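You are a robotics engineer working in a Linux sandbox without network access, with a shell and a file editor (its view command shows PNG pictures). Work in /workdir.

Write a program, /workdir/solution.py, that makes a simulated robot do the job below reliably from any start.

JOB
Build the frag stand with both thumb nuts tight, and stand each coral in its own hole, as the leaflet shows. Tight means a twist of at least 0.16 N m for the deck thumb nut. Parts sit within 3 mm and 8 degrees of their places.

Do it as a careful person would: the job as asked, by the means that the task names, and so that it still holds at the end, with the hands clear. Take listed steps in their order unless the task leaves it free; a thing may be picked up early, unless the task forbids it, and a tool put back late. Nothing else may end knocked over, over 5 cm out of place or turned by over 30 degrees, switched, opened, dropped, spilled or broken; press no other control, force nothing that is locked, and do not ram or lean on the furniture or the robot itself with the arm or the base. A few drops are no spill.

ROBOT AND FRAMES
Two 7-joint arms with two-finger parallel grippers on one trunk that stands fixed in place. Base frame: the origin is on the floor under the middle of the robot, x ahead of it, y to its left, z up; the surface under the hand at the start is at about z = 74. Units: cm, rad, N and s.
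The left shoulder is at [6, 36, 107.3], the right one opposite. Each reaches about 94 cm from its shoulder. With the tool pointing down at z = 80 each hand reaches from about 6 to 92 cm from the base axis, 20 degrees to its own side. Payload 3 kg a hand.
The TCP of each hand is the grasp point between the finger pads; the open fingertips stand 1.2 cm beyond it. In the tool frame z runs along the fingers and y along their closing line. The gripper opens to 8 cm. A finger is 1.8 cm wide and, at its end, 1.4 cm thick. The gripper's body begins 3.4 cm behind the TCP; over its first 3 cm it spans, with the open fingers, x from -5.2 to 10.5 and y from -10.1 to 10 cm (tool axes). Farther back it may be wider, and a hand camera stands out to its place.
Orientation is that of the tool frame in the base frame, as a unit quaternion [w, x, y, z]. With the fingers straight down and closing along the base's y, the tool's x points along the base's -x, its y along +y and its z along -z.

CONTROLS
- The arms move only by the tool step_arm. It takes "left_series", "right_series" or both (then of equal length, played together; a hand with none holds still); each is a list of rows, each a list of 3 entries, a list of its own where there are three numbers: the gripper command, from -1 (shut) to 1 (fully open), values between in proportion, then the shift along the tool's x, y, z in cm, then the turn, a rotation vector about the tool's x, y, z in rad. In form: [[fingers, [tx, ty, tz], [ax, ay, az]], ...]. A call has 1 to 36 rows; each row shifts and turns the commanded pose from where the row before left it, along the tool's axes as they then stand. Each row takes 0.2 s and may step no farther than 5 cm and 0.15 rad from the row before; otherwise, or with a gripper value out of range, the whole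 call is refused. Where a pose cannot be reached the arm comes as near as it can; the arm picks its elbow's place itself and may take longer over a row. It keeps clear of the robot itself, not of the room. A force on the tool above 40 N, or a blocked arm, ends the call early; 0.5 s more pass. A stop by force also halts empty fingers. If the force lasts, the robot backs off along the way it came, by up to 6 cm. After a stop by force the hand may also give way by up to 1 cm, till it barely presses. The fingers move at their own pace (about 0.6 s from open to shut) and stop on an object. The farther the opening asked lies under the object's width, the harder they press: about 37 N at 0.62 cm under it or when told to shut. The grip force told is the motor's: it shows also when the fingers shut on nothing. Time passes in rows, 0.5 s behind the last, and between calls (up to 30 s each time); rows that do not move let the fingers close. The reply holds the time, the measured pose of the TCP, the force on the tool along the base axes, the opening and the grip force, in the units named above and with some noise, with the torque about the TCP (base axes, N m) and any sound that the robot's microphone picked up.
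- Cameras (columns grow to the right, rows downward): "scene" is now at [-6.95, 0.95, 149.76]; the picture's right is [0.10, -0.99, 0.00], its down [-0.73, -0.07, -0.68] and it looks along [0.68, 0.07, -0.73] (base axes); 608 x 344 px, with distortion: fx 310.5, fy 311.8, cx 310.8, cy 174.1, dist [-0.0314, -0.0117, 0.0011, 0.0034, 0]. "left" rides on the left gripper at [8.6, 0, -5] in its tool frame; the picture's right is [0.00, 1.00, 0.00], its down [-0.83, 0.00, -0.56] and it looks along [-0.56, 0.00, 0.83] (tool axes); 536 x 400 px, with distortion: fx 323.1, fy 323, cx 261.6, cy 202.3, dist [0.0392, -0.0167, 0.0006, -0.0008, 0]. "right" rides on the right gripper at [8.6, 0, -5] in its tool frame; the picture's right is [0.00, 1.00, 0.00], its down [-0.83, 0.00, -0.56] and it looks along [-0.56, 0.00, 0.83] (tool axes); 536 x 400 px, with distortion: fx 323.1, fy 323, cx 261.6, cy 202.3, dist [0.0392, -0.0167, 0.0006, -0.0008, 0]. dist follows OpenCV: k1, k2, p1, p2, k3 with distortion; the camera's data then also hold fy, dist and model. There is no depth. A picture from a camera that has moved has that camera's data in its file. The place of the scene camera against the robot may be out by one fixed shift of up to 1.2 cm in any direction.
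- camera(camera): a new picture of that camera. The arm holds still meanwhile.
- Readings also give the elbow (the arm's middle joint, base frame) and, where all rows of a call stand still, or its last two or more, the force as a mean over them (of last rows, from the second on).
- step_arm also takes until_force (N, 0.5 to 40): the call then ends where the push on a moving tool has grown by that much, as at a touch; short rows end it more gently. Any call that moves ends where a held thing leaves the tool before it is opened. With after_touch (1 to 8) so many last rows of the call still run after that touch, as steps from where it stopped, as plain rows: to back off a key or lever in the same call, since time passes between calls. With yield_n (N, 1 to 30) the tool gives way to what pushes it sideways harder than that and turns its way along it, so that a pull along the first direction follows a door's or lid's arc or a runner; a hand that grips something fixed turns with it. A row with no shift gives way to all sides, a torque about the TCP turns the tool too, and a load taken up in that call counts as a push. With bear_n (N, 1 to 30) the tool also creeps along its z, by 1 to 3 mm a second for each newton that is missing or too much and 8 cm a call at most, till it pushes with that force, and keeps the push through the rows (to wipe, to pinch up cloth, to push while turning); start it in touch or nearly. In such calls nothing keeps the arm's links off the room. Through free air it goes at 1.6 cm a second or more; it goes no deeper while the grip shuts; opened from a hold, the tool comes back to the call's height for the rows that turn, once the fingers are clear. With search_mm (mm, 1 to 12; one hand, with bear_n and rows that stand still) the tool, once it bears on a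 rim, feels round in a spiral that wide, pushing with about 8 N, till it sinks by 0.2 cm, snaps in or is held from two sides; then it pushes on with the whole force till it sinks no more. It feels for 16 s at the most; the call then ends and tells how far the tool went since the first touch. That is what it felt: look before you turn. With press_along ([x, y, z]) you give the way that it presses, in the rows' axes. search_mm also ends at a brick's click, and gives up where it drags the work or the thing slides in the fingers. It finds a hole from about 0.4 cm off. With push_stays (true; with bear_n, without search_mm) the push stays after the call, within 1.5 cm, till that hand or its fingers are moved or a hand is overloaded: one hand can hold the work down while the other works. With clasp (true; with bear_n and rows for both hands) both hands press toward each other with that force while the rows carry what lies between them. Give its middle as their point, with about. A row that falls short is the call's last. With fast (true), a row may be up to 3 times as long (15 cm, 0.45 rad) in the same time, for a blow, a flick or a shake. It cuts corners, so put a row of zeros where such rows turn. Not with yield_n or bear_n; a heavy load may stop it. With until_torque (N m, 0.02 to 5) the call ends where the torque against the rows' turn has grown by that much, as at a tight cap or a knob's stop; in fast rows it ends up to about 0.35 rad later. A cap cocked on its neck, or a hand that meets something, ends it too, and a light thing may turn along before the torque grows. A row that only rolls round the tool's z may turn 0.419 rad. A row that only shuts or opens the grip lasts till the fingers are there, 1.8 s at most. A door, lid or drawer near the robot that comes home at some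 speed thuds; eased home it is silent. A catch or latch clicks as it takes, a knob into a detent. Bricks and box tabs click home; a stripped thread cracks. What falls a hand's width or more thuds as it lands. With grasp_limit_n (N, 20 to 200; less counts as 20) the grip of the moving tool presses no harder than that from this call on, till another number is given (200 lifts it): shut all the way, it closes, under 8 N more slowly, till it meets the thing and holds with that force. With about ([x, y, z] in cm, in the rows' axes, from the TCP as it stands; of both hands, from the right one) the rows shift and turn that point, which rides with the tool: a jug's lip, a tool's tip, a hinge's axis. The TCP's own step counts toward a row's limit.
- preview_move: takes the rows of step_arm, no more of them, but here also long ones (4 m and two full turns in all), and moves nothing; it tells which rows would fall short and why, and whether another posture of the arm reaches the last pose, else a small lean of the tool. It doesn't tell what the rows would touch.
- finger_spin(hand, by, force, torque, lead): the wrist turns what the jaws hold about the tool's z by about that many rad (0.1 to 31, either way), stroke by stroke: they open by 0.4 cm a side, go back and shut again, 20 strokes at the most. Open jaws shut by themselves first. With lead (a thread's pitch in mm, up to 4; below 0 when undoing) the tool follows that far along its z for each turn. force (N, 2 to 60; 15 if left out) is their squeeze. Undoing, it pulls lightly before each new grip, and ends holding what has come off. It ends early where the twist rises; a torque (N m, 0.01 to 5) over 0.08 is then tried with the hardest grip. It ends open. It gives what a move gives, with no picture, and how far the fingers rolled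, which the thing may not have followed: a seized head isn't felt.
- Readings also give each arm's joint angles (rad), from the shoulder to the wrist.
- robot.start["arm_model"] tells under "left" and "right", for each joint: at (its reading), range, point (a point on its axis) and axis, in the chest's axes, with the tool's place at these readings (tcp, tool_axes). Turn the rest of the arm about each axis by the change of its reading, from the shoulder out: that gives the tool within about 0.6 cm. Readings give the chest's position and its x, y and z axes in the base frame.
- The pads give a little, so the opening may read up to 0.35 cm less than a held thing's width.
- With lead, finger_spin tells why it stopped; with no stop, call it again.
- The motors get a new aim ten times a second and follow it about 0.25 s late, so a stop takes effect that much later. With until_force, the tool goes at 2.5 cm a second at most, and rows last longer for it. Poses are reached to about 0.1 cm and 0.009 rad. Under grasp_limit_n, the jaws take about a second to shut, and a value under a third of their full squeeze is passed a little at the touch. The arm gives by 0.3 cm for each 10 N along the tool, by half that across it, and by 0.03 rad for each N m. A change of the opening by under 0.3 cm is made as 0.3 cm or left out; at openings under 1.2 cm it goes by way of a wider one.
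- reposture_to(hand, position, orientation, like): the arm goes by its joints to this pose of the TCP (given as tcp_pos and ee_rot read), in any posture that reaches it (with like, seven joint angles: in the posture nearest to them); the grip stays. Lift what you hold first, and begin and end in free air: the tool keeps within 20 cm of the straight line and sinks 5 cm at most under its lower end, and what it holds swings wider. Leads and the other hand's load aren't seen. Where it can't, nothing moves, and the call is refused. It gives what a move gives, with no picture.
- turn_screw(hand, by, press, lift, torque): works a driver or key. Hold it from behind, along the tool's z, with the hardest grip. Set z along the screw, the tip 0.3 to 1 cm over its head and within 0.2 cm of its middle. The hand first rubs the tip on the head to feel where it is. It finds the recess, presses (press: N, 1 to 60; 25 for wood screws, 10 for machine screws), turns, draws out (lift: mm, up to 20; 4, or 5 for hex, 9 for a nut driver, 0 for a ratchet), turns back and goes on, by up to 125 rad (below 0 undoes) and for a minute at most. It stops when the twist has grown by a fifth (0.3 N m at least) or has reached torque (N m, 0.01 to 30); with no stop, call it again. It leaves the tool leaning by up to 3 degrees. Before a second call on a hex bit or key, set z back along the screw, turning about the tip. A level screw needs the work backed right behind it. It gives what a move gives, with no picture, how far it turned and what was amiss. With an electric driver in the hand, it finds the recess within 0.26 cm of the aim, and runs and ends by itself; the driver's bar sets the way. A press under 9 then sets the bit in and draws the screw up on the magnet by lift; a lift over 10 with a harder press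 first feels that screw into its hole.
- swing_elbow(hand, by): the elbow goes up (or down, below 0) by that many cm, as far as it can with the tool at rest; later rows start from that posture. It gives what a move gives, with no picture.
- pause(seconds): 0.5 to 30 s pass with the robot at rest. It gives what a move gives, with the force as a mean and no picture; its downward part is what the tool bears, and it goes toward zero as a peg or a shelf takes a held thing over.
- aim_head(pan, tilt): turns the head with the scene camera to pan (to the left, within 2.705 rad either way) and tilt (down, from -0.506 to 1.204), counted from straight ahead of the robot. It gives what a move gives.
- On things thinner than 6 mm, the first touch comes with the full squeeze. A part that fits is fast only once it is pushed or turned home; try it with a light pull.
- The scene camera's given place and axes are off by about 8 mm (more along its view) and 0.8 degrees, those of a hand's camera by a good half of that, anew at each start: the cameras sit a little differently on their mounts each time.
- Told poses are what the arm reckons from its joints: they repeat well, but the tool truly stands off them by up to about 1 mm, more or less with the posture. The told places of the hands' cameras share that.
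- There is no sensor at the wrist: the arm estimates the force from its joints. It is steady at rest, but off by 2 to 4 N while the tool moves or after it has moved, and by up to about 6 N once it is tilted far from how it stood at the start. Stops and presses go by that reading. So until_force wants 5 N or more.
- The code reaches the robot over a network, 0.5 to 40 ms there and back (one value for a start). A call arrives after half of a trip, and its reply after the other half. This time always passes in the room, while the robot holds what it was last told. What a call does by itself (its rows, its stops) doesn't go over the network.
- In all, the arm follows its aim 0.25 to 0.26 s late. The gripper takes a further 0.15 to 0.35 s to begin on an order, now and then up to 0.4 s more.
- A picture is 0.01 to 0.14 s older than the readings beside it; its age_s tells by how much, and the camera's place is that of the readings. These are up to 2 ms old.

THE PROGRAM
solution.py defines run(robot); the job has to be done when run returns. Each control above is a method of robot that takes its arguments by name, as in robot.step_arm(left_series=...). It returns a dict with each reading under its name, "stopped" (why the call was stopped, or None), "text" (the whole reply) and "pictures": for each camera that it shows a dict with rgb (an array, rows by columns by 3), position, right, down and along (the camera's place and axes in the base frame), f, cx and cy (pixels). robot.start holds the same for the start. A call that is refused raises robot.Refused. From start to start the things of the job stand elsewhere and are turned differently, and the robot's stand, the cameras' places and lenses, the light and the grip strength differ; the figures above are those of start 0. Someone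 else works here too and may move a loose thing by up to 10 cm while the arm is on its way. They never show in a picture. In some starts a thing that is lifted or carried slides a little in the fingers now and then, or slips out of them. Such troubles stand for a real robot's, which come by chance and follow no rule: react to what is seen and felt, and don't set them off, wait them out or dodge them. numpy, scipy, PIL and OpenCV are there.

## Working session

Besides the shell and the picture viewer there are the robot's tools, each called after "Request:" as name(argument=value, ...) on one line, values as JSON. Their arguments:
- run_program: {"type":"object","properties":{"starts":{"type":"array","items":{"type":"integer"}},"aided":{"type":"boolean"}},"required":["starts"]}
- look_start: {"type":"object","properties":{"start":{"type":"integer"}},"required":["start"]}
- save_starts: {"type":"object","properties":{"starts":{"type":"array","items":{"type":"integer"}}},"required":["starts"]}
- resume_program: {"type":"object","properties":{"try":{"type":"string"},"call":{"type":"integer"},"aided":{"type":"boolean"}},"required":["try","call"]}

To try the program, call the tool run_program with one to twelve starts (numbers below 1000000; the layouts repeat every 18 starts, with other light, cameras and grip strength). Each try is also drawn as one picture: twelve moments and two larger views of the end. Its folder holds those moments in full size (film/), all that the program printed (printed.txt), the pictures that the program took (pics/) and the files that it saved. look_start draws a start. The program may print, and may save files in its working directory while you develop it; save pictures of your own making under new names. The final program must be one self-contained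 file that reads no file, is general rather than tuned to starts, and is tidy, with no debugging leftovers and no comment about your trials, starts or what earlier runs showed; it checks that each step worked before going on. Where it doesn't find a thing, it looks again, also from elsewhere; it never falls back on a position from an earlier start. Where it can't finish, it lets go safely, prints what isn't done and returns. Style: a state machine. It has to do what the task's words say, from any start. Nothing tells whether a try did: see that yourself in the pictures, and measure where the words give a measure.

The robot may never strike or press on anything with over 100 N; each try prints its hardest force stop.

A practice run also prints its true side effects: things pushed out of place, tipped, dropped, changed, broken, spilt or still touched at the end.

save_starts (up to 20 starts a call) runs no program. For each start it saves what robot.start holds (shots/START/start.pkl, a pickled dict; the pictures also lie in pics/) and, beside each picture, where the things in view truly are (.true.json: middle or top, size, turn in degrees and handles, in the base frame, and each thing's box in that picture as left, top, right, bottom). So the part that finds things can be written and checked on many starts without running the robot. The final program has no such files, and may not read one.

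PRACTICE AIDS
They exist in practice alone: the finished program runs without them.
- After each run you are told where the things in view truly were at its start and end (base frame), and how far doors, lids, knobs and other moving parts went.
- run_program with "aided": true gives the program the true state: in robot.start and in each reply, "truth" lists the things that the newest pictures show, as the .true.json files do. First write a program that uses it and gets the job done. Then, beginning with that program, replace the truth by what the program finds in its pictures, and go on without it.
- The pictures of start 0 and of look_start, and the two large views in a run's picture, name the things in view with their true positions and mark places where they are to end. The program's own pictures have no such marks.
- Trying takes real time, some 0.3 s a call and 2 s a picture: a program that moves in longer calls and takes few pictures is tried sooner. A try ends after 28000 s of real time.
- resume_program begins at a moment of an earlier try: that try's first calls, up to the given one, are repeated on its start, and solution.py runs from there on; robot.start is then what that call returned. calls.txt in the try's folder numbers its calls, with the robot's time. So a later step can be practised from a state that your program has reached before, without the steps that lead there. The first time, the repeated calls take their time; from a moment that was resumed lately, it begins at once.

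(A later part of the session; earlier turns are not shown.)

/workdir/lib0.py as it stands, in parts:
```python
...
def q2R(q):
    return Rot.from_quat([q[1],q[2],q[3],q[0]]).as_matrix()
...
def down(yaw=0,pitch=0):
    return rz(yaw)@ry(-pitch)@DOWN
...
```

View /workdir/tmp/a.png

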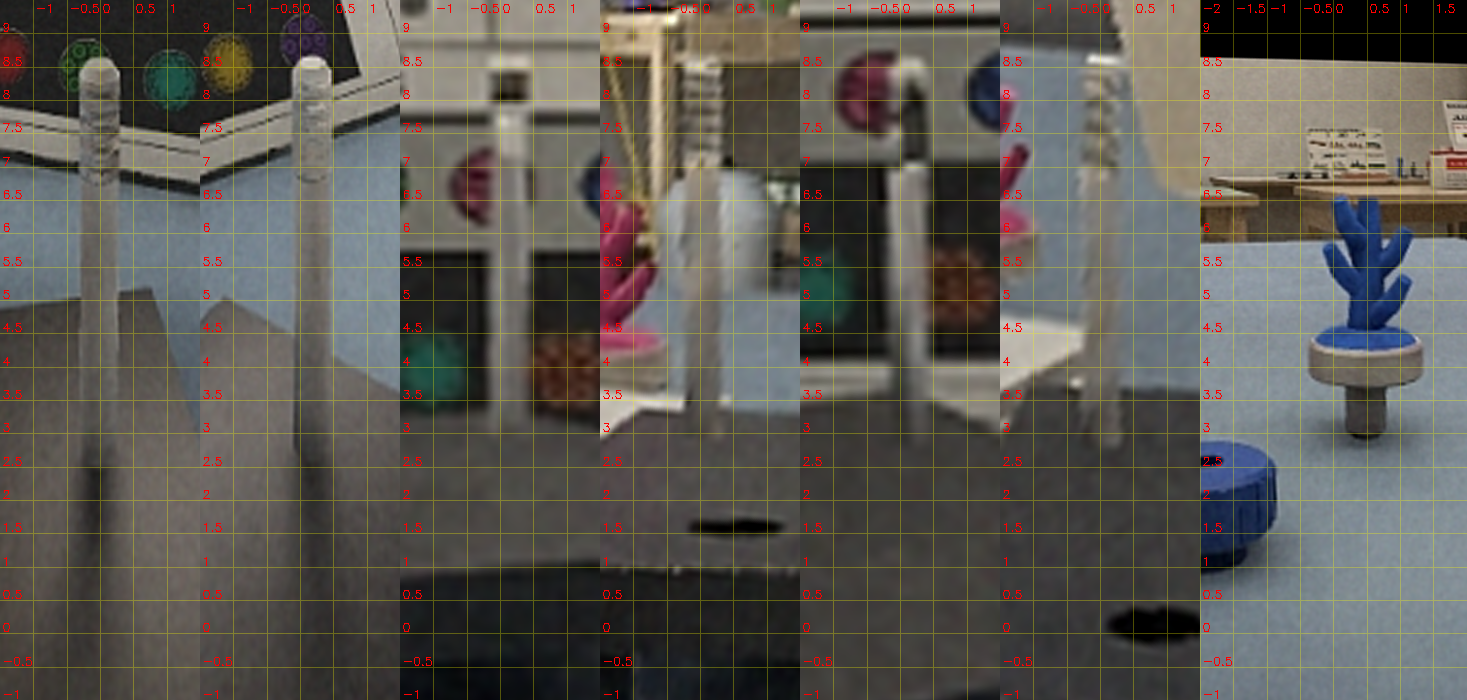

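```bash
cd /workdir; cat > lib1.py <<'E'
class Arm:
    def __init__(s,robot,h):
        s.r=robot; s.h=h; s.g=1; s.take(robot.start); s.goal=(s.p.copy(),s.R.copy())
    def take(s,r):
        s.last=r; s.p=np.array(r[s.h+'_tcp_pos'],float); s.R=q2R(r[s.h+'_ee_rot']); s.f=np.array(r[s.h+'_force']); s.w=r[s.h+'_width']
    def sync(s): s.goal=(s.p.copy(),s.R.copy())
    def log(s,tag):
        r=s.last; e=s.p-s.goal[0]; a=Rot.from_matrix(s.R@s.goal[1].T).as_rotvec()
        extra=[l for l in r['text'].split('\n') if not l.startswith(('left','right','chest','head','time'))]
        print(f"{tag:14s} t{r['time_s']:.1f} p{s.p.tolist()} e{np.round(e,2).tolist()} a{np.round(a*1000).astype(int).tolist()} f{s.f.tolist()} tq{r[s.h+'_ft_torque']} w{s.w} ff{r[s.h+'_finger_force']}",r['stopped'] or '',extra or '')
    def rows(s,p,R,step,turn):
        p0,R0=s.goal
        rv=Rot.from_matrix(R0.T@R).as_rotvec()
        n=max(1,math.ceil(np.linalg.norm(p-p0)/step),math.ceil(np.linalg.norm(rv)/turn))
        out=[];Rc=R0
        for i in range(n):
            out.append([s.g,[float(v) for v in Rc.T@(p-p0)/n],[float(v) for v in rv/n]])
            Rc=Rc@Rot.from_rotvec(rv/n).as_matrix()
        s.goal=(p.copy(),R.copy())
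        return out
    def go(s,p,R=None,w=None,step=4.,turn=.14,tag='go',hold=0,**kw):
        if w is not None: s.g=w/4-1
        rows=s.rows(np.array(p,float),s.goal[1] if R is None else R,step,turn)+[[s.g,[0,0,0],[0,0,0]]]*hold
        for i in range(0,len(rows),36):
            s.take(s.r.step_arm(**{s.h+'_series':rows[i:i+36]},**kw))
        if tag: s.log(tag)
        if s.last['stopped'] or np.linalg.norm(s.p-s.goal[0])>.5: s.sync()
        return s.last
    def grip(s,w,**kw):
        s.g=w/4-1
        s.take(s.r.step_arm(**{s.h+'_series':[[s.g,[0,0,0],[0,0,0]]]},**kw)); s.log('grip')
    def trim(s,p,R=None,tol=.04,n=4):
        p=np.array(p,float)
        for i in range(n):
            e=p-s.p
            if np.linalg.norm(e[:2])<tol and (R is None or Rot.from_matrix(R@s.R.T).magnitude()<.003): break
            s.go(s.goal[0]+e*.7,None if R is None else Rot.from_rotvec(Rot.from_matrix(R@s.R.T).as_rotvec()*.7).as_matrix()@s.goal[1],tag=None)
        s.log(f'trim{i}')
    def shot(s,name=None):
        r=s.r.camera(camera=s.h); return r
def truth(r,name):
    t=r['truth']; t=t['things'] if isinstance(t,dict) else t
    return [(x['centre'],x['yaw'],x['tilt']) for x in t if name in x['name']]
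BA=math.radians(-66.263); BO=np.array([68.629,6.727,0]); BU=np.array([math.cos(BA),math.sin(BA),0]); BV=np.array([-BU[1],BU[0],0])
def bp(u,v,z): return BO+BU*u+BV*v+[0,0,z]
E
cat > exp4.py <<'E'
def run(robot):
    a=Arm(robot,'right'); D=down(0,0)
    a.go([46.5,-1,84],D,w=3.6); a.go([46.5,-1,77.3],step=1.5); a.shot(); a.grip(0); a.go([46.5,-1,90]); a.shot()
    S=bp(13.5,3.5,0)
    a.go(S+[0,0,90]); 
    for dx,dy in [(0,0),(0,.1),(0,-.1),(.1,0),(-.1,0),(0,.2),(0,-.2),(.2,0),(-.2,0),(0,.3),(.3,0)]:
        print('offset',dx,dy)
        T=S+[dx,dy,86.4]
        a.go(T,step=1.5,tag=None); a.trim(T)
        a.go(a.goal[0]+[0,0,-1.6],step=.3,until_force=6,tag='down')
        print(truth(a.shot(),'base'))
        a.go(a.goal[0]*[1,1,0]+[0,0,87.5],step=1.5,tag=None)
    T=S+[.35,0,86.3]; a.go(T,step=1.5); a.trim(T)
    a.go(a.goal[0],hold=3,bear_n=6,search_mm=6,tag='search'); a.sync()
    print(truth(a.shot(),'base'))
    a.go(a.goal[0]*[1,1,0]+[0,0,80.0],step=.5,until_force=6,tag='down')
    a.grip(3.4); a.go(a.goal[0]+[0,0,8]); r=a.shot(); print(truth(r,'base'),truth(r,'spacer'))
E
cat lib0.py lib1.py exp4.py > solution.py
```

```text
(no output)
```

Request:
run_program(starts=[0], aided=true)

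```text
start 0: the program ran to its end; ended at 73 s after 80 calls; force stops 0; side effects: none; picture: runs/008_start0/film.png
truly, at the start (base frame, cm): frag stand base middle [68.7, 6.7, 78.3], turned -66.0 degrees; upper deck middle [51.5, 2.1, 76.2], turned -87.0 degrees; deck spacer middle [55.2, 42.7, 76.0], turned -155.0 degrees; deck spacer middle [46.5, -1.0, 76.0], turned 99.0 degrees; purple branch coral middle [83.6, -20.1, 77.3], turned -142.0 degrees; green branch coral middle [64.2, -14.4, 77.3], turned 150.0 degrees; pink branch coral middle [78.8, 31.0, 77.3], turned -120.0 degrees; blue branch coral middle [58.5, -37.1, 77.3], turned -151.0 degrees; yellow branch coral middle [51.4, -16.9, 77.3], turned -61.0 degrees; red dome coral middle [52.1, 22.2, 76.2], turned -117.0 degrees; green polyp coral middle [72.8, -13.3, 76.1], turned -105.0 degrees; teal dome coral middle [48.2, 28.0, 76.2], turned 102.0 degrees; orange polyp coral middle [53.8, 28.0, 76.1], turned -169.0 degrees; yellow dome coral middle [50.9, -22.4, 76.2], turned 19.0 degrees; purple polyp coral middle [81.1, 39.4, 76.1], turned -93.0 degrees; deck thumb nut middle [78.4, 44.8, 74.8], turned 36.0 degrees
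truly, at the end (base frame, cm): frag stand base middle [68.7, 6.7, 78.3], turned -66.0 degrees; upper deck middle [51.5, 2.1, 76.2], turned -87.0 degrees; deck spacer middle [55.2, 42.7, 76.0], turned -155.0 degrees; deck spacer middle [77.3, -4.2, 79.0], turned 101.0 degrees; purple branch coral middle [83.6, -20.1, 77.3], turned -142.0 degrees; green branch coral middle [64.2, -14.4, 77.3], turned 150.0 degrees; pink branch coral middle [78.8, 31.0, 77.3], turned -120.0 degrees; blue branch coral middle [58.5, -37.1, 77.3], turned -151.0 degrees; yellow branch coral middle [51.4, -16.9, 77.3], turned -61.0 degrees; red dome coral middle [52.1, 22.2, 76.2], turned -117.0 degrees; green polyp coral middle [72.8, -13.3, 76.1], turned -105.0 degrees; teal dome coral middle [48.2, 28.0, 76.2], turned 102.0 degrees; orange polyp coral middle [53.8, 28.0, 76.1], turned -169.0 degrees; yellow dome coral middle [50.9, -22.4, 76.2], turned 19.0 degrees; purple polyp coral middle [81.1, 39.4, 76.1], turned -93.0 degrees; deck thumb nut middle [78.4, 44.8, 74.8], turned 36.0 degrees
anged by as much as was asked; the commanded pose now lies on the row's line, as far along as the tool got ["stopped in row 5 (right hand): the force on the tool changed by as much as was asked; the commanded pose now lies on the row's line, as far along as the tool got"]
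[([68.7, 6.7, 78.3], -66.0, 0)]
offset 0.3 0
trim3          t56.1 p[77.59, -4.21, 86.43] e[-0.04, 0.04, 0.02] a[0, 0, 0] f[1.7, -1.6, -0.4] tq[0.13, 0.19, -0.02] w2.15 ff36.4  
down           t57.6 p[77.62, -4.19, 85.97] e[-0.01, 0.06, 1.16] a[0, 0, 0] f[1.0, -2.0, -1.5] tq[0.19, 0.11, -0.02] w2.15 ff36.9 stopped in row 5 (right hand): the force on the tool changed by as much as was asked; the commanded pose now lies on the row's line, as far along as the tool got ["stopped in row 5 (right hand): the force on the tool changed by as much as was asked; the commanded pose now lies on the row's line, as far along as the tool got"]
[([68.7, 6.7, 78.3], -66.0, 0)]
go             t59.3 p[77.56, -4.3, 86.32] e[-0.06, -0.08, 0.02] a[0, 0, 0] f[-0.1, -0.6, -1.5] tq[0.1, 0.04, -0.03] w2.15 ff37.6  
trim1          t60.0 p[77.64, -4.2, 86.29] e[-0.02, -0.03, 0.0] a[0, 0, 0] f[1.3, -0.4, -0.6] tq[0.05, 0.16, -0.02] w2.15 ff37.1  
search         t69.5 p[77.31, -4.25, 80.28] e[-0.35, -0.08, -6.01] a[2, -6, 2] f[1.9, -1.9, 0.1] tq[0.25, 0.24, 0.04] w2.15 ff36.6 stopped in row 4 (right hand): it sank and bears again, or is held from two sides; the commanded pose is now the measured one ['the right tool went since the first touch: [-0.36, -0.04, -5.7]', 'stopped in row 4 (right hand): it sank and bears again, or is held from two sides; the commanded pose is now the measured one']
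[([68.7, 6.7, 78.3], -66.0, 0)]
down           t70.7 p[77.32, -4.24, 80.28] e[0.01, 0.01, 0.28] a[0, 0, 0] f[2.4, -1.9, 0.4] tq[0.25, 0.31, 0.02] w2.15 ff37.2 stopped in row 1 (right hand): the force on the tool changed by as much as was asked; the commanded pose now lies on the row's line, as far along as the tool got ["stopped in row 1 (right hand): the force on the tool changed by as much as was asked; the commanded pose now lies on the row's line, as far along as the tool got"]
grip           t71.8 p[77.33, -4.24, 80.27] e[0.01, 0.0, -0.01] a[0, 0, 0] f[2.6, -1.9, 0.1] tq[0.26, 0.31, 0.01] w3.36 ff0.0  
go             t72.7 p[77.29, -4.22, 88.29] e[-0.03, 0.02, 0.01] a[2, 0, 0] f[0.7, -2.7, 0.0] tq[0.25, 0.04, -0.04] w3.36 ff0.1  
[([68.7, 6.7, 78.3], -66.0, 0)] [([55.2, 42.7, 76.0], -155.0, 0), ([77.3, -4.2, 79.0], 101.0, 0)]
```

```bash
cd /workdir; cat $(ls -d runs/*_start0 | tail -1)/printed.txt | cut -c1-330
```

```text
go             t1.8 p[46.42, -1.05, 83.98] e[-0.08, -0.05, -0.02] a[0, 0, 0] f[-0.5, -2.5, -1.6] tq[0.22, -0.09, -0.02] w3.62 ff0.0  
go             t3.3 p[46.48, -0.98, 77.31] e[-0.02, 0.02, 0.01] a[0, 2, 0] f[0.4, -0.1, -1.2] tq[0.05, -0.09, 0.0] w3.62 ff0.1  
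grip           t4.4 p[46.47, -1.01, 77.29] e[-0.03, -0.01, -0.01] a[0, 2, 0] f[1.2, -0.2, -1.0] tq[0.05, -0.01, 0.01] w2.17 ff36.7  
go             t5.8 p[46.46, -1.0, 90.09] e[-0.04, 0.0, 0.09] a[0, 2, 0] f[1.1, -1.2, -1.2] tq[0.25, 0.25, -0.02] w2.17 ff37.0  
go             t7.9 p[77.31, -4.18, 90.04] e[0.04, 0.04, 0.04] a[0, 4, 2] f[0.1, -2.2, -1.6] tq[0.23, -0.05, 0.01] w2.17 ff37.3  
offset 0 0
trim1          t9.8 p[77.24, -4.22, 86.36] e[0.03, 0.0, 0.01] a[0, 2, 0] f[0.2, -1.8, -2.0] tq[0.21, 0.04, -0.05] w2.17 ff37.5  
down           t11.2 p[77.23, -4.21, 85.84] e[0.02, 0.01, 1.09] a[0, 2, 0] f[0.5, -1.0, 1.1] tq[0.1, 0.02, 0.02] w2.17 ff37.4 stopped in row 5 (right hand): the force on the tool changed by as much as was asked; the commanded pose now lies on the row's line, as far along as the tool got ["stopped in row 5 (right hand): the force
[([68.7, 6.7, 78.3], -66.0, 0)]
offset 0 0.1
trim3          t16.0 p[77.22, -4.21, 86.39] e[-0.02, -0.01, -0.03] a[0, 0, 0] f[1.8, 0.0, -1.6] tq[0.01, 0.1, -0.08] w2.17 ff37.1  
down           t17.5 p[77.27, -4.19, 85.84] e[0.03, 0.01, 1.02] a[0, 0, 0] f[1.5, -1.4, -0.3] tq[0.18, 0.07, 0.0] w2.17 ff36.7 stopped in row 5 (right hand): the force on the tool changed by as much as was asked; the commanded pose now lies on the row's line, as far along as the tool got ["stopped in row 5 (right hand): the forc
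[([68.7, 6.7, 78.3], -66.0, 0)]
offset 0 -0.1
trim0          t19.1 p[77.28, -4.29, 86.41] e[0.01, 0.03, 0.01] a[0, 0, 0] f[1.7, -0.1, -1.3] tq[-0.05, 0.17, 0.0] w2.17 ff36.5  
down           t20.7 p[77.25, -4.3, 85.76] e[-0.02, 0.02, 0.96] a[0, 0, 0] f[1.0, -0.1, -1.4] tq[0.0, 0.07, 0.01] w2.17 ff36.9 stopped in row 5 (right hand): the force on the tool changed by as much as was asked; the commanded pose now lies on the row's line, as far along as the tool got ["stopped in row 5 (right hand): the forc
[([68.7, 6.7, 78.3], -66.0, 0)]
offset 0.1 0
trim0          t22.4 p[77.36, -4.19, 86.49] e[-0.01, 0.03, 0.09] a[0, -2, 0] f[2.0, -0.6, -0.5] tq[0.16, 0.23, -0.15] w2.17 ff37.0  
down           t23.8 p[77.33, -4.2, 85.88] e[-0.04, 0.02, 1.08] a[0, 0, 0] f[0.5, -1.7, 0.0] tq[0.24, 0.07, -0.09] w2.17 ff36.9 stopped in row 4 (right hand): the force on the tool changed by as much as was asked; the commanded pose now lies on the row's line, as far along as the tool got ["stopped in row 4 (right hand): the for
[([68.7, 6.7, 78.3], -66.0, 0)]
offset -0.1 0
trim1          t26.2 p[77.17, -4.23, 86.33] e[0.06, 0.0, -0.04] a[0, 0, 0] f[1.7, 0.0, 0.5] tq[0.14, 0.13, -0.01] w2.17 ff36.9  
down           t27.9 p[77.16, -4.24, 84.79] e[0.05, -0.01, 0.02] a[0, 0, 0] f[0.2, -1.6, -0.1] tq[0.25, 0.01, 0.05] w2.17 ff37.0  
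[([68.7, 6.7, 78.3], -66.0, 0)]
offset 0 0.2
trim3          t31.8 p[77.23, -4.01, 86.39] e[0.02, 0.0, -0.0] a[0, 0, 0] f[1.1, -0.1, 0.6] tq[0.11, 0.1, -0.02] w2.17 ff36.4  
down           t33.2 p[77.28, -4.0, 86.01] e[0.07, 0.01, 1.22] a[0, 0, 0] f[3.0, -1.2, -0.3] tq[0.21, 0.29, 0.02] w2.17 ff36.8 stopped in row 5 (right hand): the force on the tool changed by as much as was asked; the commanded pose now lies on the row's line, as far along as the tool got ["stopped in row 5 (right hand): the forc
[([68.7, 6.7, 78.3], -66.0, 0)]
offset 0 -0.2
trim3          t37.6 p[77.28, -4.5, 86.47] e[-0.06, -0.09, -0.01] a[0, 0, 0] f[1.0, -0.3, -2.6] tq[0.08, 0.05, 0.0] w2.17 ff37.0  
down           t39.1 p[77.29, -4.41, 85.8] e[-0.05, -0.0, 0.92] a[0, 0, 0] f[1.1, -1.5, -2.0] tq[0.25, 0.07, 0.03] w2.17 ff36.7 stopped in row 5 (right hand): the force on the tool changed by as much as was asked; the commanded pose now lies on the row's line, as far along as the tool got ["stopped in row 5 (right hand): the for
[([68.7, 6.7, 78.3], -66.0, 0)]
offset 0.2 0
trim0          t40.8 p[77.44, -4.24, 86.38] e[-0.03, -0.02, -0.02] a[0, 0, 0] f[0.2, -2.2, -0.5] tq[0.23, -0.03, -0.05] w2.17 ff36.7  
down           t42.2 p[77.53, -4.24, 85.99] e[0.06, -0.02, 1.19] a[0, 0, 0] f[-0.3, -0.9, 0.3] tq[0.08, -0.12, -0.06] w2.17 ff37.1 stopped in row 4 (right hand): the force on the tool changed by as much as was asked; the commanded pose now lies on the row's line, as far along as the tool got ["stopped in row 4 (right hand): the 
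[([68.7, 6.7, 78.3], -66.0, 0)]
offset -0.2 0
trim3          t46.9 p[77.11, -4.18, 86.38] e[-0.01, 0.01, -0.03] a[0, 0, 0] f[0.5, -1.1, -2.7] tq[0.18, 0.1, -0.11] w2.17 ff37.0  
down           t48.4 p[77.17, -4.22, 85.76] e[0.05, -0.03, 0.95] a[0, 0, 0] f[2.0, -3.1, -2.0] tq[0.44, 0.21, -0.11] w2.17 ff37.0 stopped in row 5 (right hand): the force on the tool changed by as much as was asked; the commanded pose now lies on the row's line, as far along as the tool got ["stopped in row 5 (right hand): the f
[([68.7, 6.7, 78.3], -66.0, 0)]
offset 0 0.3
trim0          t50.1 p[77.23, -3.92, 86.52] e[-0.04, 0.0, 0.12] a[0, -2, 0] f[1.5, 1.2, -1.1] tq[-0.02, 0.06, -0.02] w2.17 ff37.0  
down           t51.5 p[77.25, -3.91, 85.98] e[-0.02, 0.01, 1.18] a[0, 0, 0] f[2.0, -1.7, -1.0] tq[0.21, 0.11, 0.02] w2.17 ff36.6 stopped in row 5 (right hand): the force on the tool changed by as much as was asked; the commanded pose now lies on the row's line, as far along as the tool got ["stopped in row 5 (right hand): the fo
[([68.7, 6.7, 78.3], -66.0, 0)]
offset 0.3 0
trim3          t56.1 p[77.59, -4.21, 86.43] e[-0.04, 0.04, 0.02] a[0, 0, 0] f[1.7, -1.6, -0.4] tq[0.13, 0.19, -0.02] w2.15 ff36.4  
down           t57.6 p[77.62, -4.19, 85.97] e[-0.01, 0.06, 1.16] a[0, 0, 0] f[1.0, -2.0, -1.5] tq[0.19, 0.11, -0.02] w2.15 ff36.9 stopped in row 5 (right hand): the force on the tool changed by as much as was asked; the commanded pose now lies on the row's line, as far along as the tool got ["stopped in row 5 (right hand): the f
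[([68.7, 6.7, 78.3], -66.0, 0)]
go             t59.3 p[77.56, -4.3, 86.32] e[-0.06, -0.08, 0.02] a[0, 0, 0] f[-0.1, -0.6, -1.5] tq[0.1, 0.04, -0.03] w2.15 ff37.6  
trim1          t60.0 p[77.64, -4.2, 86.29] e[-0.02, -0.03, 0.0] a[0, 0, 0] f[1.3, -0.4, -0.6] tq[0.05, 0.16, -0.02] w2.15 ff37.1  
search         t69.5 p[77.31, -4.25, 80.28] e[-0.35, -0.08, -6.01] a[2, -6, 2] f[1.9, -1.9, 0.1] tq[0.25, 0.24, 0.04] w2.15 ff36.6 stopped in row 4 (right hand): it sank and bears again, or is held from two sides; the commanded pose is now the measured one ['the right tool went since the first touch: [-0.36, -0.04, -5.7]', 'stop
[([68.7, 6.7, 78.3], -66.0, 0)]
down           t70.7 p[77.32, -4.24, 80.28] e[0.01, 0.01, 0.28] a[0, 0, 0] f[2.4, -1.9, 0.4] tq[0.25, 0.31, 0.02] w2.15 ff37.2 stopped in row 1 (right hand): the force on the tool changed by as much as was asked; the commanded pose now lies on the row's line, as far along as the tool got ["stopped in row 1 (right hand): the forc
grip           t71.8 p[77.33, -4.24, 80.27] e[0.01, 0.0, -0.01] a[0, 0, 0] f[2.6, -1.9, 0.1] tq[0.26, 0.31, 0.01] w3.36 ff0.0  
go             t72.7 p[77.29, -4.22, 88.29] e[-0.03, 0.02, 0.01] a[2, 0, 0] f[0.7, -2.7, 0.0] tq[0.25, 0.04, -0.04] w3.36 ff0.1  
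[([68.7, 6.7, 78.3], -66.0, 0)] [([55.2, 42.7, 76.0], -155.0, 0), ([77.3, -4.2, 79.0], 101.0, 0)]
```

```bash
cd /workdir; cat >> lib1.py <<'E'
import builtins
_log=open('log.txt','w')
def print(*a,**k):
    t=' '.join(str(x) for x in a).replace('the force on the tool changed by as much as was asked; the commanded pose now lies on the row\'s line, as far along as the tool got','TOUCH')
    _log.write(t+'\n'); _log.flush()
E
sed -i "s/not l.startswith(('left','right','chest','head','time'))/not l.startswith(('left','right','chest','head','time','stopped'))/" lib1.py
cat > exp5.py <<'E'
def run(robot):
    a=Arm(robot,'right'); l=Arm(robot,'left'); D=down(0,0)
    def spacer(a,P,S):
        a.go([*P,86],D,w=3.6,tag=None); a.go([*P,77.3],step=1.5); a.grip(0); a.go([*P,90],tag=None)
        a.go(S+[0,0,90],tag=None); T=S+[0,0,86.3]; a.go(T,step=1.5)
        a.go(a.goal[0],hold=3,bear_n=6,search_mm=5,tag='search'); a.sync()
        a.grip(3.4); a.go(a.goal[0]+[0,0,10],tag=None); r=a.shot(); print(truth(r,'base'),truth(r,'spacer'))
    spacer(a,[46.5,-1],bp(13.5,3.5,0))
    a.go([55,-20,100],tag=None)
    spacer(l,[55.2,42.7],bp(-13.5,3.5,0))
    l.go([50,40,102],tag=None)
    # deck
    dy=math.atan2(15.653+11.292,50.664-52.308)
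    a.go([51.48,2.17,88],down(dy),w=7); a.go([51.48,2.17,76.5],step=1.5); a.trim([51.48,2.17,76.5],down(dy)); a.shot(); a.grip(0); a.go([51.48,2.17,90]); a.shot()
    R=down(BA+math.pi)
    a.go(bp(0,3.5,90),R); a.go(bp(0,3.5,83.8),step=1.5); a.trim(bp(0,3.5,83.8),R); r=a.shot(); print(truth(r,'base'),truth(r,'upper'))
    a.go(a.goal[0],hold=3,bear_n=6,search_mm=4,tag='search'); a.sync(); r=a.shot(); print(truth(r,'base'),truth(r,'upper'))
    a.grip(6.5); a.go(a.goal[0]+[0,0,10]); r=a.shot(); print(truth(r,'base'),truth(r,'upper'))
    a.go([55,-20,100],D,tag=None)
    # nut
    P=[78.4,44.8]; S=bp(-13.5,3.5,0); a=l
    a.go([*P,90],down(1.2),w=3.8,tag=None); a.go([*P,75.5],step=1.5); a.grip(0); a.go([*P,90],tag=None); a.shot()
    a.go(S+[0,0,90],D,tag=None); a.go(S+[0,0,84.5],step=1.5); a.shot()
    a.go(a.goal[0],hold=3,bear_n=5,search_mm=4,tag='search'); a.sync(); r=a.shot(); print(truth(r,'base'),truth(r,'nut'))
    for i in range(4):
        a.take(robot.finger_spin(hand=a.h,by=25,lead=1.0,torque=0.22)); a.log('spin'); print(a.last['text'].split('head pan')[-1]);a.sync()
        r=a.shot(); print(truth(r,'base'),truth(r,'nut'))
        if a.last['stopped']: break
    a.g=0
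    a.go(a.goal[0]+[0,0,10]); r=a.shot(); print(truth(r,'base'),truth(r,'nut'))
E
cat lib0.py lib1.py exp5.py > solution.py
```

```text
(no output)
```

Request:
run_program(starts=[0], aided=true)

```text
start 0: the program ran to its end; ended at 261 s after 63 calls; force stops 0; side effects: none; picture: runs/009_start0/film.png
truly, at the start (base frame, cm): frag stand base middle [68.7, 6.7, 78.3], turned -66.0 degrees; upper deck middle [51.5, 2.1, 76.2], turned -87.0 degrees; deck spacer middle [55.2, 42.7, 76.0], turned -155.0 degrees; deck spacer middle [46.5, -1.0, 76.0], turned 99.0 degrees; purple branch coral middle [83.6, -20.1, 77.3], turned -142.0 degrees; green branch coral middle [64.2, -14.4, 77.3], turned 150.0 degrees; pink branch coral middle [78.8, 31.0, 77.3], turned -120.0 degrees; blue branch coral middle [58.5, -37.1, 77.3], turned -151.0 degrees; yellow branch coral middle [51.4, -16.9, 77.3], turned -61.0 degrees; red dome coral middle [52.1, 22.2, 76.2], turned -117.0 degrees; green polyp coral middle [72.8, -13.3, 76.1], turned -105.0 degrees; teal dome coral middle [48.2, 28.0, 76.2], turned 102.0 degrees; orange polyp coral middle [53.8, 28.0, 76.1], turned -169.0 degrees; yellow dome coral middle [50.9, -22.4, 76.2], turned 19.0 degrees; purple polyp coral middle [81.1, 39.4, 76.1], turned -93.0 degrees; deck thumb nut middle [78.4, 44.8, 74.8], turned 36.0 degrees
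truly, at the end (base frame, cm): frag stand base middle [68.4, 7.7, 78.3], turned -66.0 degrees; upper deck middle [71.5, 9.0, 81.4], turned -67.0 degrees; deck spacer middle [66.1, 21.4, 79.0], turned -155.0 degrees; deck spacer middle [76.8, -3.4, 79.0], turned 98.0 degrees; purple branch coral middle [83.6, -20.1, 77.3], turned -142.0 degrees; green branch coral middle [64.2, -14.4, 77.3], turned 150.0 degrees; pink branch coral middle [78.8, 31.0, 77.3], turned -120.0 degrees; blue branch coral middle [58.5, -37.1, 77.3], turned -151.0 degrees; yellow branch coral middle [51.4, -16.9, 77.3], turned -61.0 degrees; red dome coral middle [52.1, 22.2, 76.2], turned -117.0 degrees; green polyp coral middle [72.8, -13.3, 76.1], turned -105.0 degrees; teal dome coral middle [48.2, 28.0, 76.2], turned 102.0 degrees; orange polyp coral middle [53.8, 28.0, 76.1], turned -169.0 degrees; yellow dome coral middle [50.9, -22.4, 76.2], turned 19.0 degrees; purple polyp coral middle [81.1, 39.4, 76.1], turned -93.0 degrees; deck thumb nut middle [66.1, 21.4, 82.6], turned -56.0 degrees
```

```bash
cd /workdir; cat $(ls -d runs/*_start0 | tail -1)/log.txt | cut -c1-400
```

```text
go             t3.5 p[46.46, -1.04, 77.28] e[-0.04, -0.04, -0.02] a[0, 2, 0] f[1.5, -0.5, -1.6] tq[0.06, 0.04, 0.02] w3.62 ff0.1  
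grip           t4.6 p[46.46, -1.04, 77.29] e[-0.04, -0.04, -0.01] a[0, 2, 0] f[1.5, -0.5, -1.7] tq[0.06, 0.05, 0.02] w2.17 ff37.0  
go             t9.2 p[77.34, -4.17, 86.36] e[0.07, 0.05, 0.06] a[0, 2, 0] f[-0.8, -0.6, 0.5] tq[0.14, 0.0, -0.02] w2.17 ff36.3  
search         t17.4 p[77.23, -4.34, 80.3] e[-0.04, -0.12, -6.0] a[-2, -2, 0] f[0.1, -2.1, 0.3] tq[0.26, 0.01, -0.01] w2.17 ff36.6 stopped in row 4 (right hand): it sank and bears again, or is held from two sides; the commanded pose is now the measured one ['the right tool went since the first touch: [-0.07, -0.15, -5.6]']
grip           t18.3 p[77.23, -4.33, 80.3] e[0.0, 0.01, 0.0] a[0, 0, 0] f[0.2, -1.9, -0.2] tq[0.26, -0.01, 0.0] w3.36 ff0.1  
[([68.7, 6.7, 78.3], -66.0, 0)] [([55.2, 42.7, 76.0], -155.0, 0), ([77.2, -4.4, 79.0], 99.0, 0)]
go             t25.6 p[55.23, 42.69, 77.31] e[0.03, -0.01, 0.01] a[0, 0, 2] f[1.4, 0.2, 1.2] tq[0.0, 0.24, 0.12] w3.62 ff0.0  
grip           t26.7 p[55.23, 42.69, 77.3] e[0.03, -0.01, 0.0] a[0, 0, 2] f[1.0, -0.2, 0.2] tq[0.05, 0.2, 0.11] w2.17 ff36.7  
go             t31.1 p[66.36, 20.5, 86.33] e[-0.04, 0.01, 0.03] a[0, 0, 2] f[-1.8, 0.1, 1.1] tq[-0.06, -0.09, 0.01] w2.17 ff37.2  
search         t37.7 p[66.4, 20.41, 80.32] e[0.0, -0.08, -5.98] a[0, -2, 0] f[-2.4, -0.3, 1.9] tq[0.01, -0.19, 0.06] w2.17 ff37.4 stopped in row 4 (left hand): it sank and bears again, or is held from two sides; the commanded pose is now the measured one ['the left tool went since the first touch: [0.0, -0.04, -5.48]']
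grip           t38.8 p[66.4, 20.41, 80.31] e[0.0, 0.0, -0.01] a[0, 0, 0] f[-2.4, -0.2, 1.9] tq[0.0, -0.18, 0.06] w3.39 ff0.1  
[([68.7, 6.7, 78.3], -66.0, 0)] [([66.3, 20.4, 79.0], -155.0, 0), ([77.2, -4.3, 79.0], 99.0, 0)]
go             t45.8 p[51.56, 2.17, 87.91] e[0.08, 0.0, -0.09] a[3, 6, -3] f[0.2, 2.1, -0.1] tq[-0.18, 0.0, -0.03] w6.96 ff0.2  
go             t47.9 p[51.52, 2.15, 76.46] e[0.04, -0.02, -0.04] a[3, 3, -3] f[2.0, -1.6, 0.2] tq[0.21, 0.24, -0.08] w6.96 ff0.1  
trim3          t50.9 p[51.51, 2.17, 76.42] e[0.04, -0.06, -0.11] a[0, -1, 0] f[1.2, -0.4, -2.3] tq[0.12, 0.17, -0.01] w6.96 ff0.1  
grip           t52.5 p[51.52, 2.24, 76.41] e[0.05, 0.01, -0.12] a[0, -1, 0] f[0.8, -0.9, -1.2] tq[0.18, 0.09, -0.03] w4.99 ff36.9  
go             t53.9 p[51.49, 2.15, 89.96] e[0.01, -0.02, -0.04] a[-2, 0, 0] f[0.9, -0.8, -2.3] tq[0.13, 0.0, 0.1] w4.99 ff36.3  
go             t55.9 p[71.84, 8.06, 89.83] e[0.01, -0.08, -0.17] a[2, -1, -3] f[0.2, -1.2, -1.9] tq[0.16, -0.06, -0.16] w4.99 ff37.2  
go             t57.5 p[71.83, 8.1, 83.67] e[-0.0, -0.04, -0.13] a[3, -2, -3] f[1.0, -1.0, -4.1] tq[0.19, 0.01, -0.03] w4.99 ff37.0  
trim3          t60.5 p[71.85, 8.12, 83.84] e[0.03, -0.03, -0.06] a[5, 3, -5] f[1.5, -2.5, -3.4] tq[0.31, 0.09, -0.06] w4.99 ff37.2  
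[([68.7, 6.7, 78.3], -66.0, 0)] [([71.9, 8.0, 83.6], -66.0, 0)]
search         t65.0 p[71.73, 8.17, 81.58] e[-0.09, 0.02, -2.32] a[1, 8, 0] f[0.4, -2.1, 0.2] tq[0.32, 0.12, -0.01] w4.99 ff37.0 stopped in row 4 (right hand): it sank and bears again, or is held from two sides; the commanded pose is now the measured one ['the right tool went since the first touch: [-0.11, 0.02, -1.68]']
[([68.7, 6.7, 78.3], -66.0, 0)] [([71.8, 8.0, 81.4], -66.0, 0)]
grip           t66.0 p[71.73, 8.17, 81.58] e[0.0, 0.0, 0.0] a[0, 0, 0] f[0.8, -1.7, -0.7] tq[0.28, 0.09, -0.02] w6.5 ff0.1  
go             t67.1 p[71.72, 8.14, 91.52] e[-0.01, -0.03, -0.06] a[1, 2, -3] f[2.3, -1.2, -3.0] tq[0.22, 0.22, -0.09] w6.5 ff0.0  
[([68.7, 6.7, 78.3], -66.0, 0)] [([71.8, 8.0, 81.4], -66.0, 0)]
go             t75.7 p[78.32, 44.81, 75.4] e[-0.08, 0.01, -0.1] a[-3, 1, 1] f[-0.1, 0.2, 0.5] tq[-0.02, 0.08, 0.07] w3.77 ff0.1  
grip           t76.9 p[78.33, 44.81, 75.42] e[-0.07, 0.01, -0.08] a[-2, -1, 1] f[0.4, 0.8, -0.7] tq[-0.09, 0.11, 0.06] w2.35 ff37.1  
go             t81.9 p[66.38, 20.43, 84.36] e[-0.02, -0.06, -0.14] a[0, -2, -4] f[-1.6, -0.1, 0.9] tq[0.02, -0.08, 0.03] w2.35 ff36.8  
search         t96.4 p[66.61, 21.37, 83.79] e[0.21, 0.88, -0.71] a[2, 2, -48] f[-6.6, 4.9, 7.9] tq[-0.1, -0.04, -0.09] w2.32 ff37.1  ['the left tool went since the first touch: [0.24, 0.87, -0.03]']
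[([68.7, 7.7, 78.3], -68.0, 0)] [([66.6, 21.4, 83.2], -39.0, 0)]
spin           t161.3 p[66.38, 21.3, 83.48] e[-0.23, -0.07, -0.31] a[1, -8, 2263] f[-0.7, 0.0, 0.9] tq[0.05, -0.1, 0.0] w3.74 ff0.1  ['fingers rolled: 19.722', 'strokes: 7']
, tilt: [0.099, 0.822]
fingers rolled: 19.722
strokes: 7
[([68.6, 7.6, 78.3], -67.0, 0)] [([66.4, 21.3, 82.9], -89.0, 0)]
spin           t224.1 p[66.17, 21.38, 83.28] e[-0.21, 0.08, -0.2] a[-13, -9, -3] f[-1.9, -1.8, 1.9] tq[0.21, -0.17, 0.0] w3.74 ff0.1  ['fingers rolled: 15.708', 'strokes: 6']
, tilt: [0.099, 0.822]
fingers rolled: 15.708
strokes: 6
[([68.5, 7.8, 78.3], -67.0, 0)] [([66.2, 21.5, 82.7], 91.0, 0)]
spin           t259.9 p[66.05, 21.4, 83.24] e[-0.12, 0.02, -0.04] a[-3, 9, 1707] f[-0.9, 0.7, 1.1] tq[-0.13, -0.05, -0.02] w3.68 ff0.0 the twist at the wrist rose to the torque asked for ['fingers rolled: 2.356', 'strokes: 4']
, tilt: [0.099, 0.822]
fingers rolled: 2.356
strokes: 4
stopped: the twist at the wrist rose to the torque asked for
[([68.4, 7.7, 78.3], -66.0, 0)] [([66.1, 21.4, 82.6], -56.0, 0)]
go             t261.1 p[65.95, 21.4, 93.22] e[-0.1, 0.0, -0.02] a[-2, -1, 0] f[-1.7, 0.3, -1.1] tq[-0.04, -0.1, 0.02] w4.0 ff0.1  
[([68.4, 7.7, 78.3], -66.0, 0)] [([66.1, 21.4, 82.6], -56.0, 0)]
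```

```bash
cd /workdir; ls -l --time-style=full-iso runs/009_start0/ | head; cat > exp6.py <<'E'
def run(robot):
    a=Arm(robot,'right'); l=Arm(robot,'left'); D=down(0,0)
    def base(r):
        return truth(r,'base')
    def coral(a,name,P,R,z,off,hole,R2):
        # off: disc centre in tool frame
        C=np.array([*P,76.0]); T=C-R@off
        a.go(T+[0,0,12],R,w=4.4,tag=None); a.go(T+[0,0,3],tag=None); a.shot(); a.go(T,step=1.); a.grip(0); print(truth(a.shot(),name)); a.go(T+[0,0,14],tag=None); print(truth(a.shot(),name))
        T=hole+[0,0,2.0]-R2@off
        a.go(T+[0,0,8],R2,tag=None); a.go(T+[0,0,.4],step=1.5); print(truth(a.shot(),name))
        a.go(a.goal[0],hold=3,bear_n=5,search_mm=4,press_along=list(R2.T@[0,0,-1]),tag='search'); a.sync(); r=a.shot(); print(base(r),truth(r,name))
        a.grip(3.8); a.go(a.goal[0]+[0,0,10],tag=None); r=a.shot(); print(base(r),truth(r,name))
    R2=down(BA+math.pi/2)
    print('dome'); coral(a,'yellow dome',[50.9,-22.4],D,0,np.array([0,0,.7]),bp(12,-3.7,77),R2)
    print('branch vertical disc'); coral(a,'blue branch',[58.5,-37.1],D,0,np.array([0,0,1.25]),bp(7.2,-3.7,77),R2)
    print('branch tilt'); coral(a,'purple branch',[83.6,-20.1],down(-.6,-.66),0,np.array([.3,0,.8]),bp(-2.4,-3.7,77),down(BA+math.pi/2,-.66))
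    print('branch by branches'); coral(a,'green branch',[64.2,-14.4],down(0),0,np.array([0,0,2.6]),bp(2.4,-3.7,77),R2)
    print('polyp by head'); coral(a,'green polyp',[72.8,-13.3],down(-1.2),0,np.array([0,0,1.9]),bp(-7.2,-3.7,77),R2)
E
cat lib0.py lib1.py exp6.py > solution.py
```

```text
total 1492
-rw-r--r-- 1 agent agent    1171 1970-01-01 00:00:00.000000000 +0000 calls.txt
drwxr-xr-x 2 agent agent    4096 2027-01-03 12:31:06.988082719 +0000 film
-rw-r--r-- 1 agent agent 1495485 1970-01-01 00:00:00.000000000 +0000 film.png
-rw-r--r-- 1 agent agent    5558 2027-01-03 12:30:52.460082024 +0000 log.txt
drwxr-xr-x 2 agent agent    4096 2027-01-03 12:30:52.450738503 +0000 pics
-rw-r--r-- 1 agent agent       0 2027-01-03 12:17:33.025167818 +0000 printed.txt
-rw-r--r-- 1 agent agent    7051 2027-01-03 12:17:32.748546345 +0000 solution.py
```

Request:
run_program(starts=[0], aided=true)

```text
start 0: the program ran to its end; ended at 116 s after 80 calls; force stops 0; side effects: none; picture: runs/010_start0/film.png
truly, at the start (base frame, cm): frag stand base middle [68.7, 6.7, 78.3], turned -66.0 degrees; upper deck middle [51.5, 2.1, 76.2], turned -87.0 degrees; deck spacer middle [55.2, 42.7, 76.0], turned -155.0 degrees; deck spacer middle [46.5, -1.0, 76.0], turned 99.0 degrees; purple branch coral middle [83.6, -20.1, 77.3], turned -142.0 degrees; green branch coral middle [64.2, -14.4, 77.3], turned 150.0 degrees; pink branch coral middle [78.8, 31.0, 77.3], turned -120.0 degrees; blue branch coral middle [58.5, -37.1, 77.3], turned -151.0 degrees; yellow branch coral middle [51.4, -16.9, 77.3], turned -61.0 degrees; red dome coral middle [52.1, 22.2, 76.2], turned -117.0 degrees; green polyp coral middle [72.8, -13.3, 76.1], turned -105.0 degrees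; teal dome coral middle [48.2, 28.0, 76.2], turned 102.0 degrees; orange polyp coral middle [53.8, 28.0, 76.1], turned -169.0 degrees; yellow dome coral middle [50.9, -22.4, 76.2], turned 19.0 degrees; purple polyp coral middle [81.1, 39.4, 76.1], turned -93.0 degrees; deck thumb nut middle [78.4, 44.8, 74.8], turned 36.0 degrees
truly, at the end (base frame, cm): frag stand base middle [68.7, 6.3, 78.3], turned -65.0 degrees; upper deck middle [51.5, 2.1, 76.2], turned -87.0 degrees; deck spacer middle [55.2, 42.7, 76.0], turned -155.0 degrees; deck spacer middle [46.5, -1.0, 76.0], turned 99.0 degrees; purple branch coral middle [83.6, -20.1, 77.3], turned -142.0 degrees; green branch coral middle [66.3, 2.5, 78.7], turned -170.0 degrees; pink branch coral middle [78.8, 31.0, 77.3], turned -120.0 degrees; blue branch coral middle [68.4, -1.9, 78.7], turned -121.0 degrees; yellow branch coral middle [51.4, -16.9, 77.3], turned -60.0 degrees; red dome coral middle [52.1, 22.2, 76.2], turned -117.0 degrees; green polyp coral middle [62.4, 11.3, 77.5], turned -13.0 degrees; teal dome coral middle [48.2, 28.0, 76.2], turned 102.0 degrees; orange polyp coral middle [53.8, 28.0, 76.1], turned -169.0 degrees; yellow dome coral middle [70.4, -6.2, 77.6], turned 43.0 degrees; purple polyp coral middle [81.1, 39.4, 76.1], turned -93.0 degrees; deck thumb nut middle [78.4, 44.8, 74.8], turned 36.0 degrees
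```

```bash
cd /workdir; cat $(ls -d runs/*_start0 | tail -1)/log.txt | cut -c1-400 | sed 's/stopped in row 4 (right hand)://; s/; the commanded pose is now the measured one//'
```

```text
dome
go             t5.0 p[51.07, -22.32, 76.94] e[0.17, 0.08, 0.24] a[8, -2, 2] f[2.8, -2.1, 4.2] tq[0.53, 0.25, -0.04] w4.41 ff0.1  
grip           t6.6 p[50.99, -22.34, 76.93] e[0.09, 0.06, 0.23] a[6, -6, 6] f[2.2, -1.5, 4.3] tq[0.45, 0.3, -0.06] w2.84 ff37.2  
[([50.8, -22.3, 76.2], 19.0, 1)]
[([50.8, -22.4, 90.0], 19.0, 1)]
go             t12.5 p[70.13, -5.75, 80.04] e[0.06, -0.0, -0.06] a[2, -2, -1] f[1.7, -1.7, 0.1] tq[0.22, 0.15, 0.01] w2.84 ff37.3  
[([70.0, -5.9, 79.3], 42.0, 1)]
search         t16.2 p[70.07, -5.7, 78.34] e[-0.0, 0.05, -1.76] a[2, 9, 0] f[1.3, -1.3, 1.0] tq[0.16, 0.05, 0.03] w2.84 ff37.2  it sank and bears again, or is held from two sides ['the right tool went since the first touch: [-0.09, 0.01, -1.4]']
[([68.6, 6.6, 78.3], -66.0, 0)] [([69.9, -5.8, 77.6], 42.0, 1)]
grip           t17.3 p[70.07, -5.7, 78.33] e[0.0, 0.0, -0.01] a[0, 0, -2] f[1.1, -1.2, 0.0] tq[0.14, 0.03, 0.03] w3.86 ff0.1  
[([68.6, 6.6, 78.3], -66.0, 0)] [([69.9, -5.8, 77.6], 42.0, 0)]
branch vertical disc
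go             t23.8 p[58.54, -37.05, 77.14] e[0.04, 0.05, -0.11] a[0, -6, 0] f[2.3, 0.4, 0.3] tq[0.03, 0.23, -0.08] w4.35 ff0.0  
grip           t25.0 p[58.54, -37.05, 77.11] e[0.04, 0.05, -0.14] a[0, -4, 0] f[1.8, 0.2, -0.7] tq[0.07, 0.17, -0.06] w2.84 ff37.1  
[([58.5, -37.1, 77.3], -151.0, 0)]
[([58.5, -37.1, 91.3], -151.0, 0)]
go             t31.5 p[68.1, -1.35, 80.56] e[-0.04, 0.0, -0.09] a[5, -5, 3] f[1.1, 0.7, -2.7] tq[0.01, 0.04, 0.0] w2.84 ff37.0  
[([68.1, -1.4, 80.8], -127.0, 0)]
search         t38.9 p[68.03, -1.51, 78.48] e[-0.11, -0.16, -2.17] a[8, -11, 5] f[2.2, -0.6, -1.4] tq[0.05, 0.19, -0.08] w2.84 ff37.3  it sank and bears again, or is held from two sides ['the right tool went since the first touch: [-0.09, -0.17, -0.01]']
[([68.6, 6.6, 78.3], -67.0, 0)] [([68.0, -1.6, 78.7], -126.0, 0)]
grip           t39.9 p[68.02, -1.5, 78.47] e[-0.01, 0.01, -0.01] a[0, 0, 0] f[2.1, -0.2, -2.0] tq[0.06, 0.17, -0.08] w3.83 ff0.2  
[([68.6, 6.6, 78.3], -67.0, 0)] [([68.0, -1.6, 78.7], -126.0, 0)]
branch tilt
go             t45.8 p[76.87, -12.55, 87.58] e[-7.33, 7.96, 11.13] a[0, 0, 0] f[0.1, 1.9, -0.1] tq[-0.04, 0.04, 0.02] w4.44 ff0.0  
grip           t47.5 p[76.86, -12.54, 87.58] e[-0.01, 0.01, 0.0] a[0, -2, 0] f[0.2, 1.9, 0.0] tq[-0.05, 0.07, 0.03] w0.0 ff28.4  
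[([83.6, -20.1, 77.3], -142.0, 0)]
[([83.6, -20.1, 77.3], -142.0, 0)]
go             t52.7 p[64.88, 7.7, 79.75] e[-0.06, -0.03, -0.1] a[0, 2, 0] f[0.8, 0.1, -1.1] tq[-0.04, 0.11, 0.01] w0.0 ff28.4  
[([83.6, -20.1, 77.3], -142.0, 0)]
search         t58.0 p[65.46, 7.73, 78.41] e[0.52, 0.0, -1.44] a[-103, -33, -57] f[1.4, 0.0, 1.1] tq[0.06, 0.01, -0.05] w0.0 ff28.9  it sank and bears again, or is held from two sides ['the right tool went since the first touch: [0.38, -0.03, -0.96]']
[([68.6, 6.6, 78.3], -67.0, 0)] [([83.6, -20.1, 77.3], -142.0, 0)]
grip           t59.1 p[65.48, 7.71, 78.44] e[0.02, -0.02, 0.03] a[0, -2, 0] f[1.5, -0.4, 0.2] tq[0.02, 0.02, -0.06] w3.8 ff0.0  
[([68.6, 6.7, 78.3], -67.0, 0)] [([83.6, -20.1, 77.3], -142.0, 0)]
branch by branches
go             t64.4 p[64.28, -14.34, 78.57] e[0.08, 0.06, -0.03] a[0, 2, -2] f[0.1, 0.3, 0.5] tq[-0.03, 0.01, 0.04] w4.41 ff0.1  
grip           t66.0 p[64.27, -14.34, 78.57] e[0.07, 0.06, -0.03] a[0, 2, -2] f[0.5, 0.3, -0.1] tq[0.02, 0.04, 0.04] w2.44 ff37.0  
[([64.2, -14.4, 77.3], 151.0, 1)]
[([64.1, -14.5, 91.3], 151.0, 1)]
go             t70.7 p[66.21, 3.11, 81.93] e[0.0, 0.07, -0.07] a[3, -4, 1] f[0.4, -1.2, 0.6] tq[0.23, 0.08, -0.05] w2.44 ff37.1  
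[([66.1, 3.0, 80.6], 175.0, 1)]
search         t89.8 p[65.89, 2.47, 80.17] e[-0.32, -0.57, -1.83] a[-2, -11, -12] f[-0.3, -0.8, 5.8] tq[-0.08, 0.07, -0.09] w1.83 ff36.9  ['the right tool went since the first touch: [-0.42, -0.53, -0.01]']
[([68.7, 6.3, 78.3], -65.0, 0)] [([66.4, 2.3, 78.8], -169.0, 4)]
grip           t91.2 p[65.88, 2.47, 80.16] e[-0.01, 0.0, -0.01] a[0, 0, 0] f[1.1, -0.2, -1.7] tq[0.04, 0.15, -0.08] w3.83 ff0.0  
[([68.7, 6.3, 78.3], -65.0, 0)] [([66.3, 2.5, 78.7], -170.0, 0)]
polyp by head
go             t97.6 p[72.82, -13.28, 77.9] e[0.02, 0.02, 0.0] a[1, 2, -3] f[0.9, -2.0, -1.3] tq[0.32, 0.03, 0.01] w4.41 ff0.0  
grip           t99.2 p[72.84, -13.3, 77.89] e[0.04, 0.0, -0.01] a[-6, 2, -3] f[1.6, 0.1, -1.8] tq[0.1, 0.04, 0.03] w2.61 ff36.7  
[([72.8, -13.2, 76.1], -105.0, 1)]
[([72.7, -13.2, 90.1], -105.0, 1)]
go             t106.7 p[62.45, 11.86, 81.24] e[0.11, 0.03, -0.06] a[-2, -2, -5] f[0.7, -1.4, -0.9] tq[0.14, -0.04, -0.07] w2.61 ff36.9  
[([62.4, 11.8, 79.5], -13.0, 1)]
search         t113.4 p[62.53, 11.4, 79.27] e[0.19, -0.43, -2.03] a[1, -4, -5] f[1.8, 0.0, 0.2] tq[0.09, 0.13, -0.03] w2.61 ff36.8  it sank and bears again, or is held from two sides ['the right tool went since the first touch: [0.07, -0.45, -1.6]']
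[([68.7, 6.3, 78.3], -65.0, 0)] [([62.4, 11.3, 77.5], -13.0, 0)]
grip           t114.6 p[62.53, 11.4, 79.27] e[0.0, 0.0, 0.0] a[0, 0, 0] f[2.2, 0.2, -0.7] tq[0.06, 0.14, -0.06] w3.8 ff0.0  
[([68.7, 6.3, 78.3], -65.0, 0)] [([62.4, 11.3, 77.5], -13.0, 0)]
```

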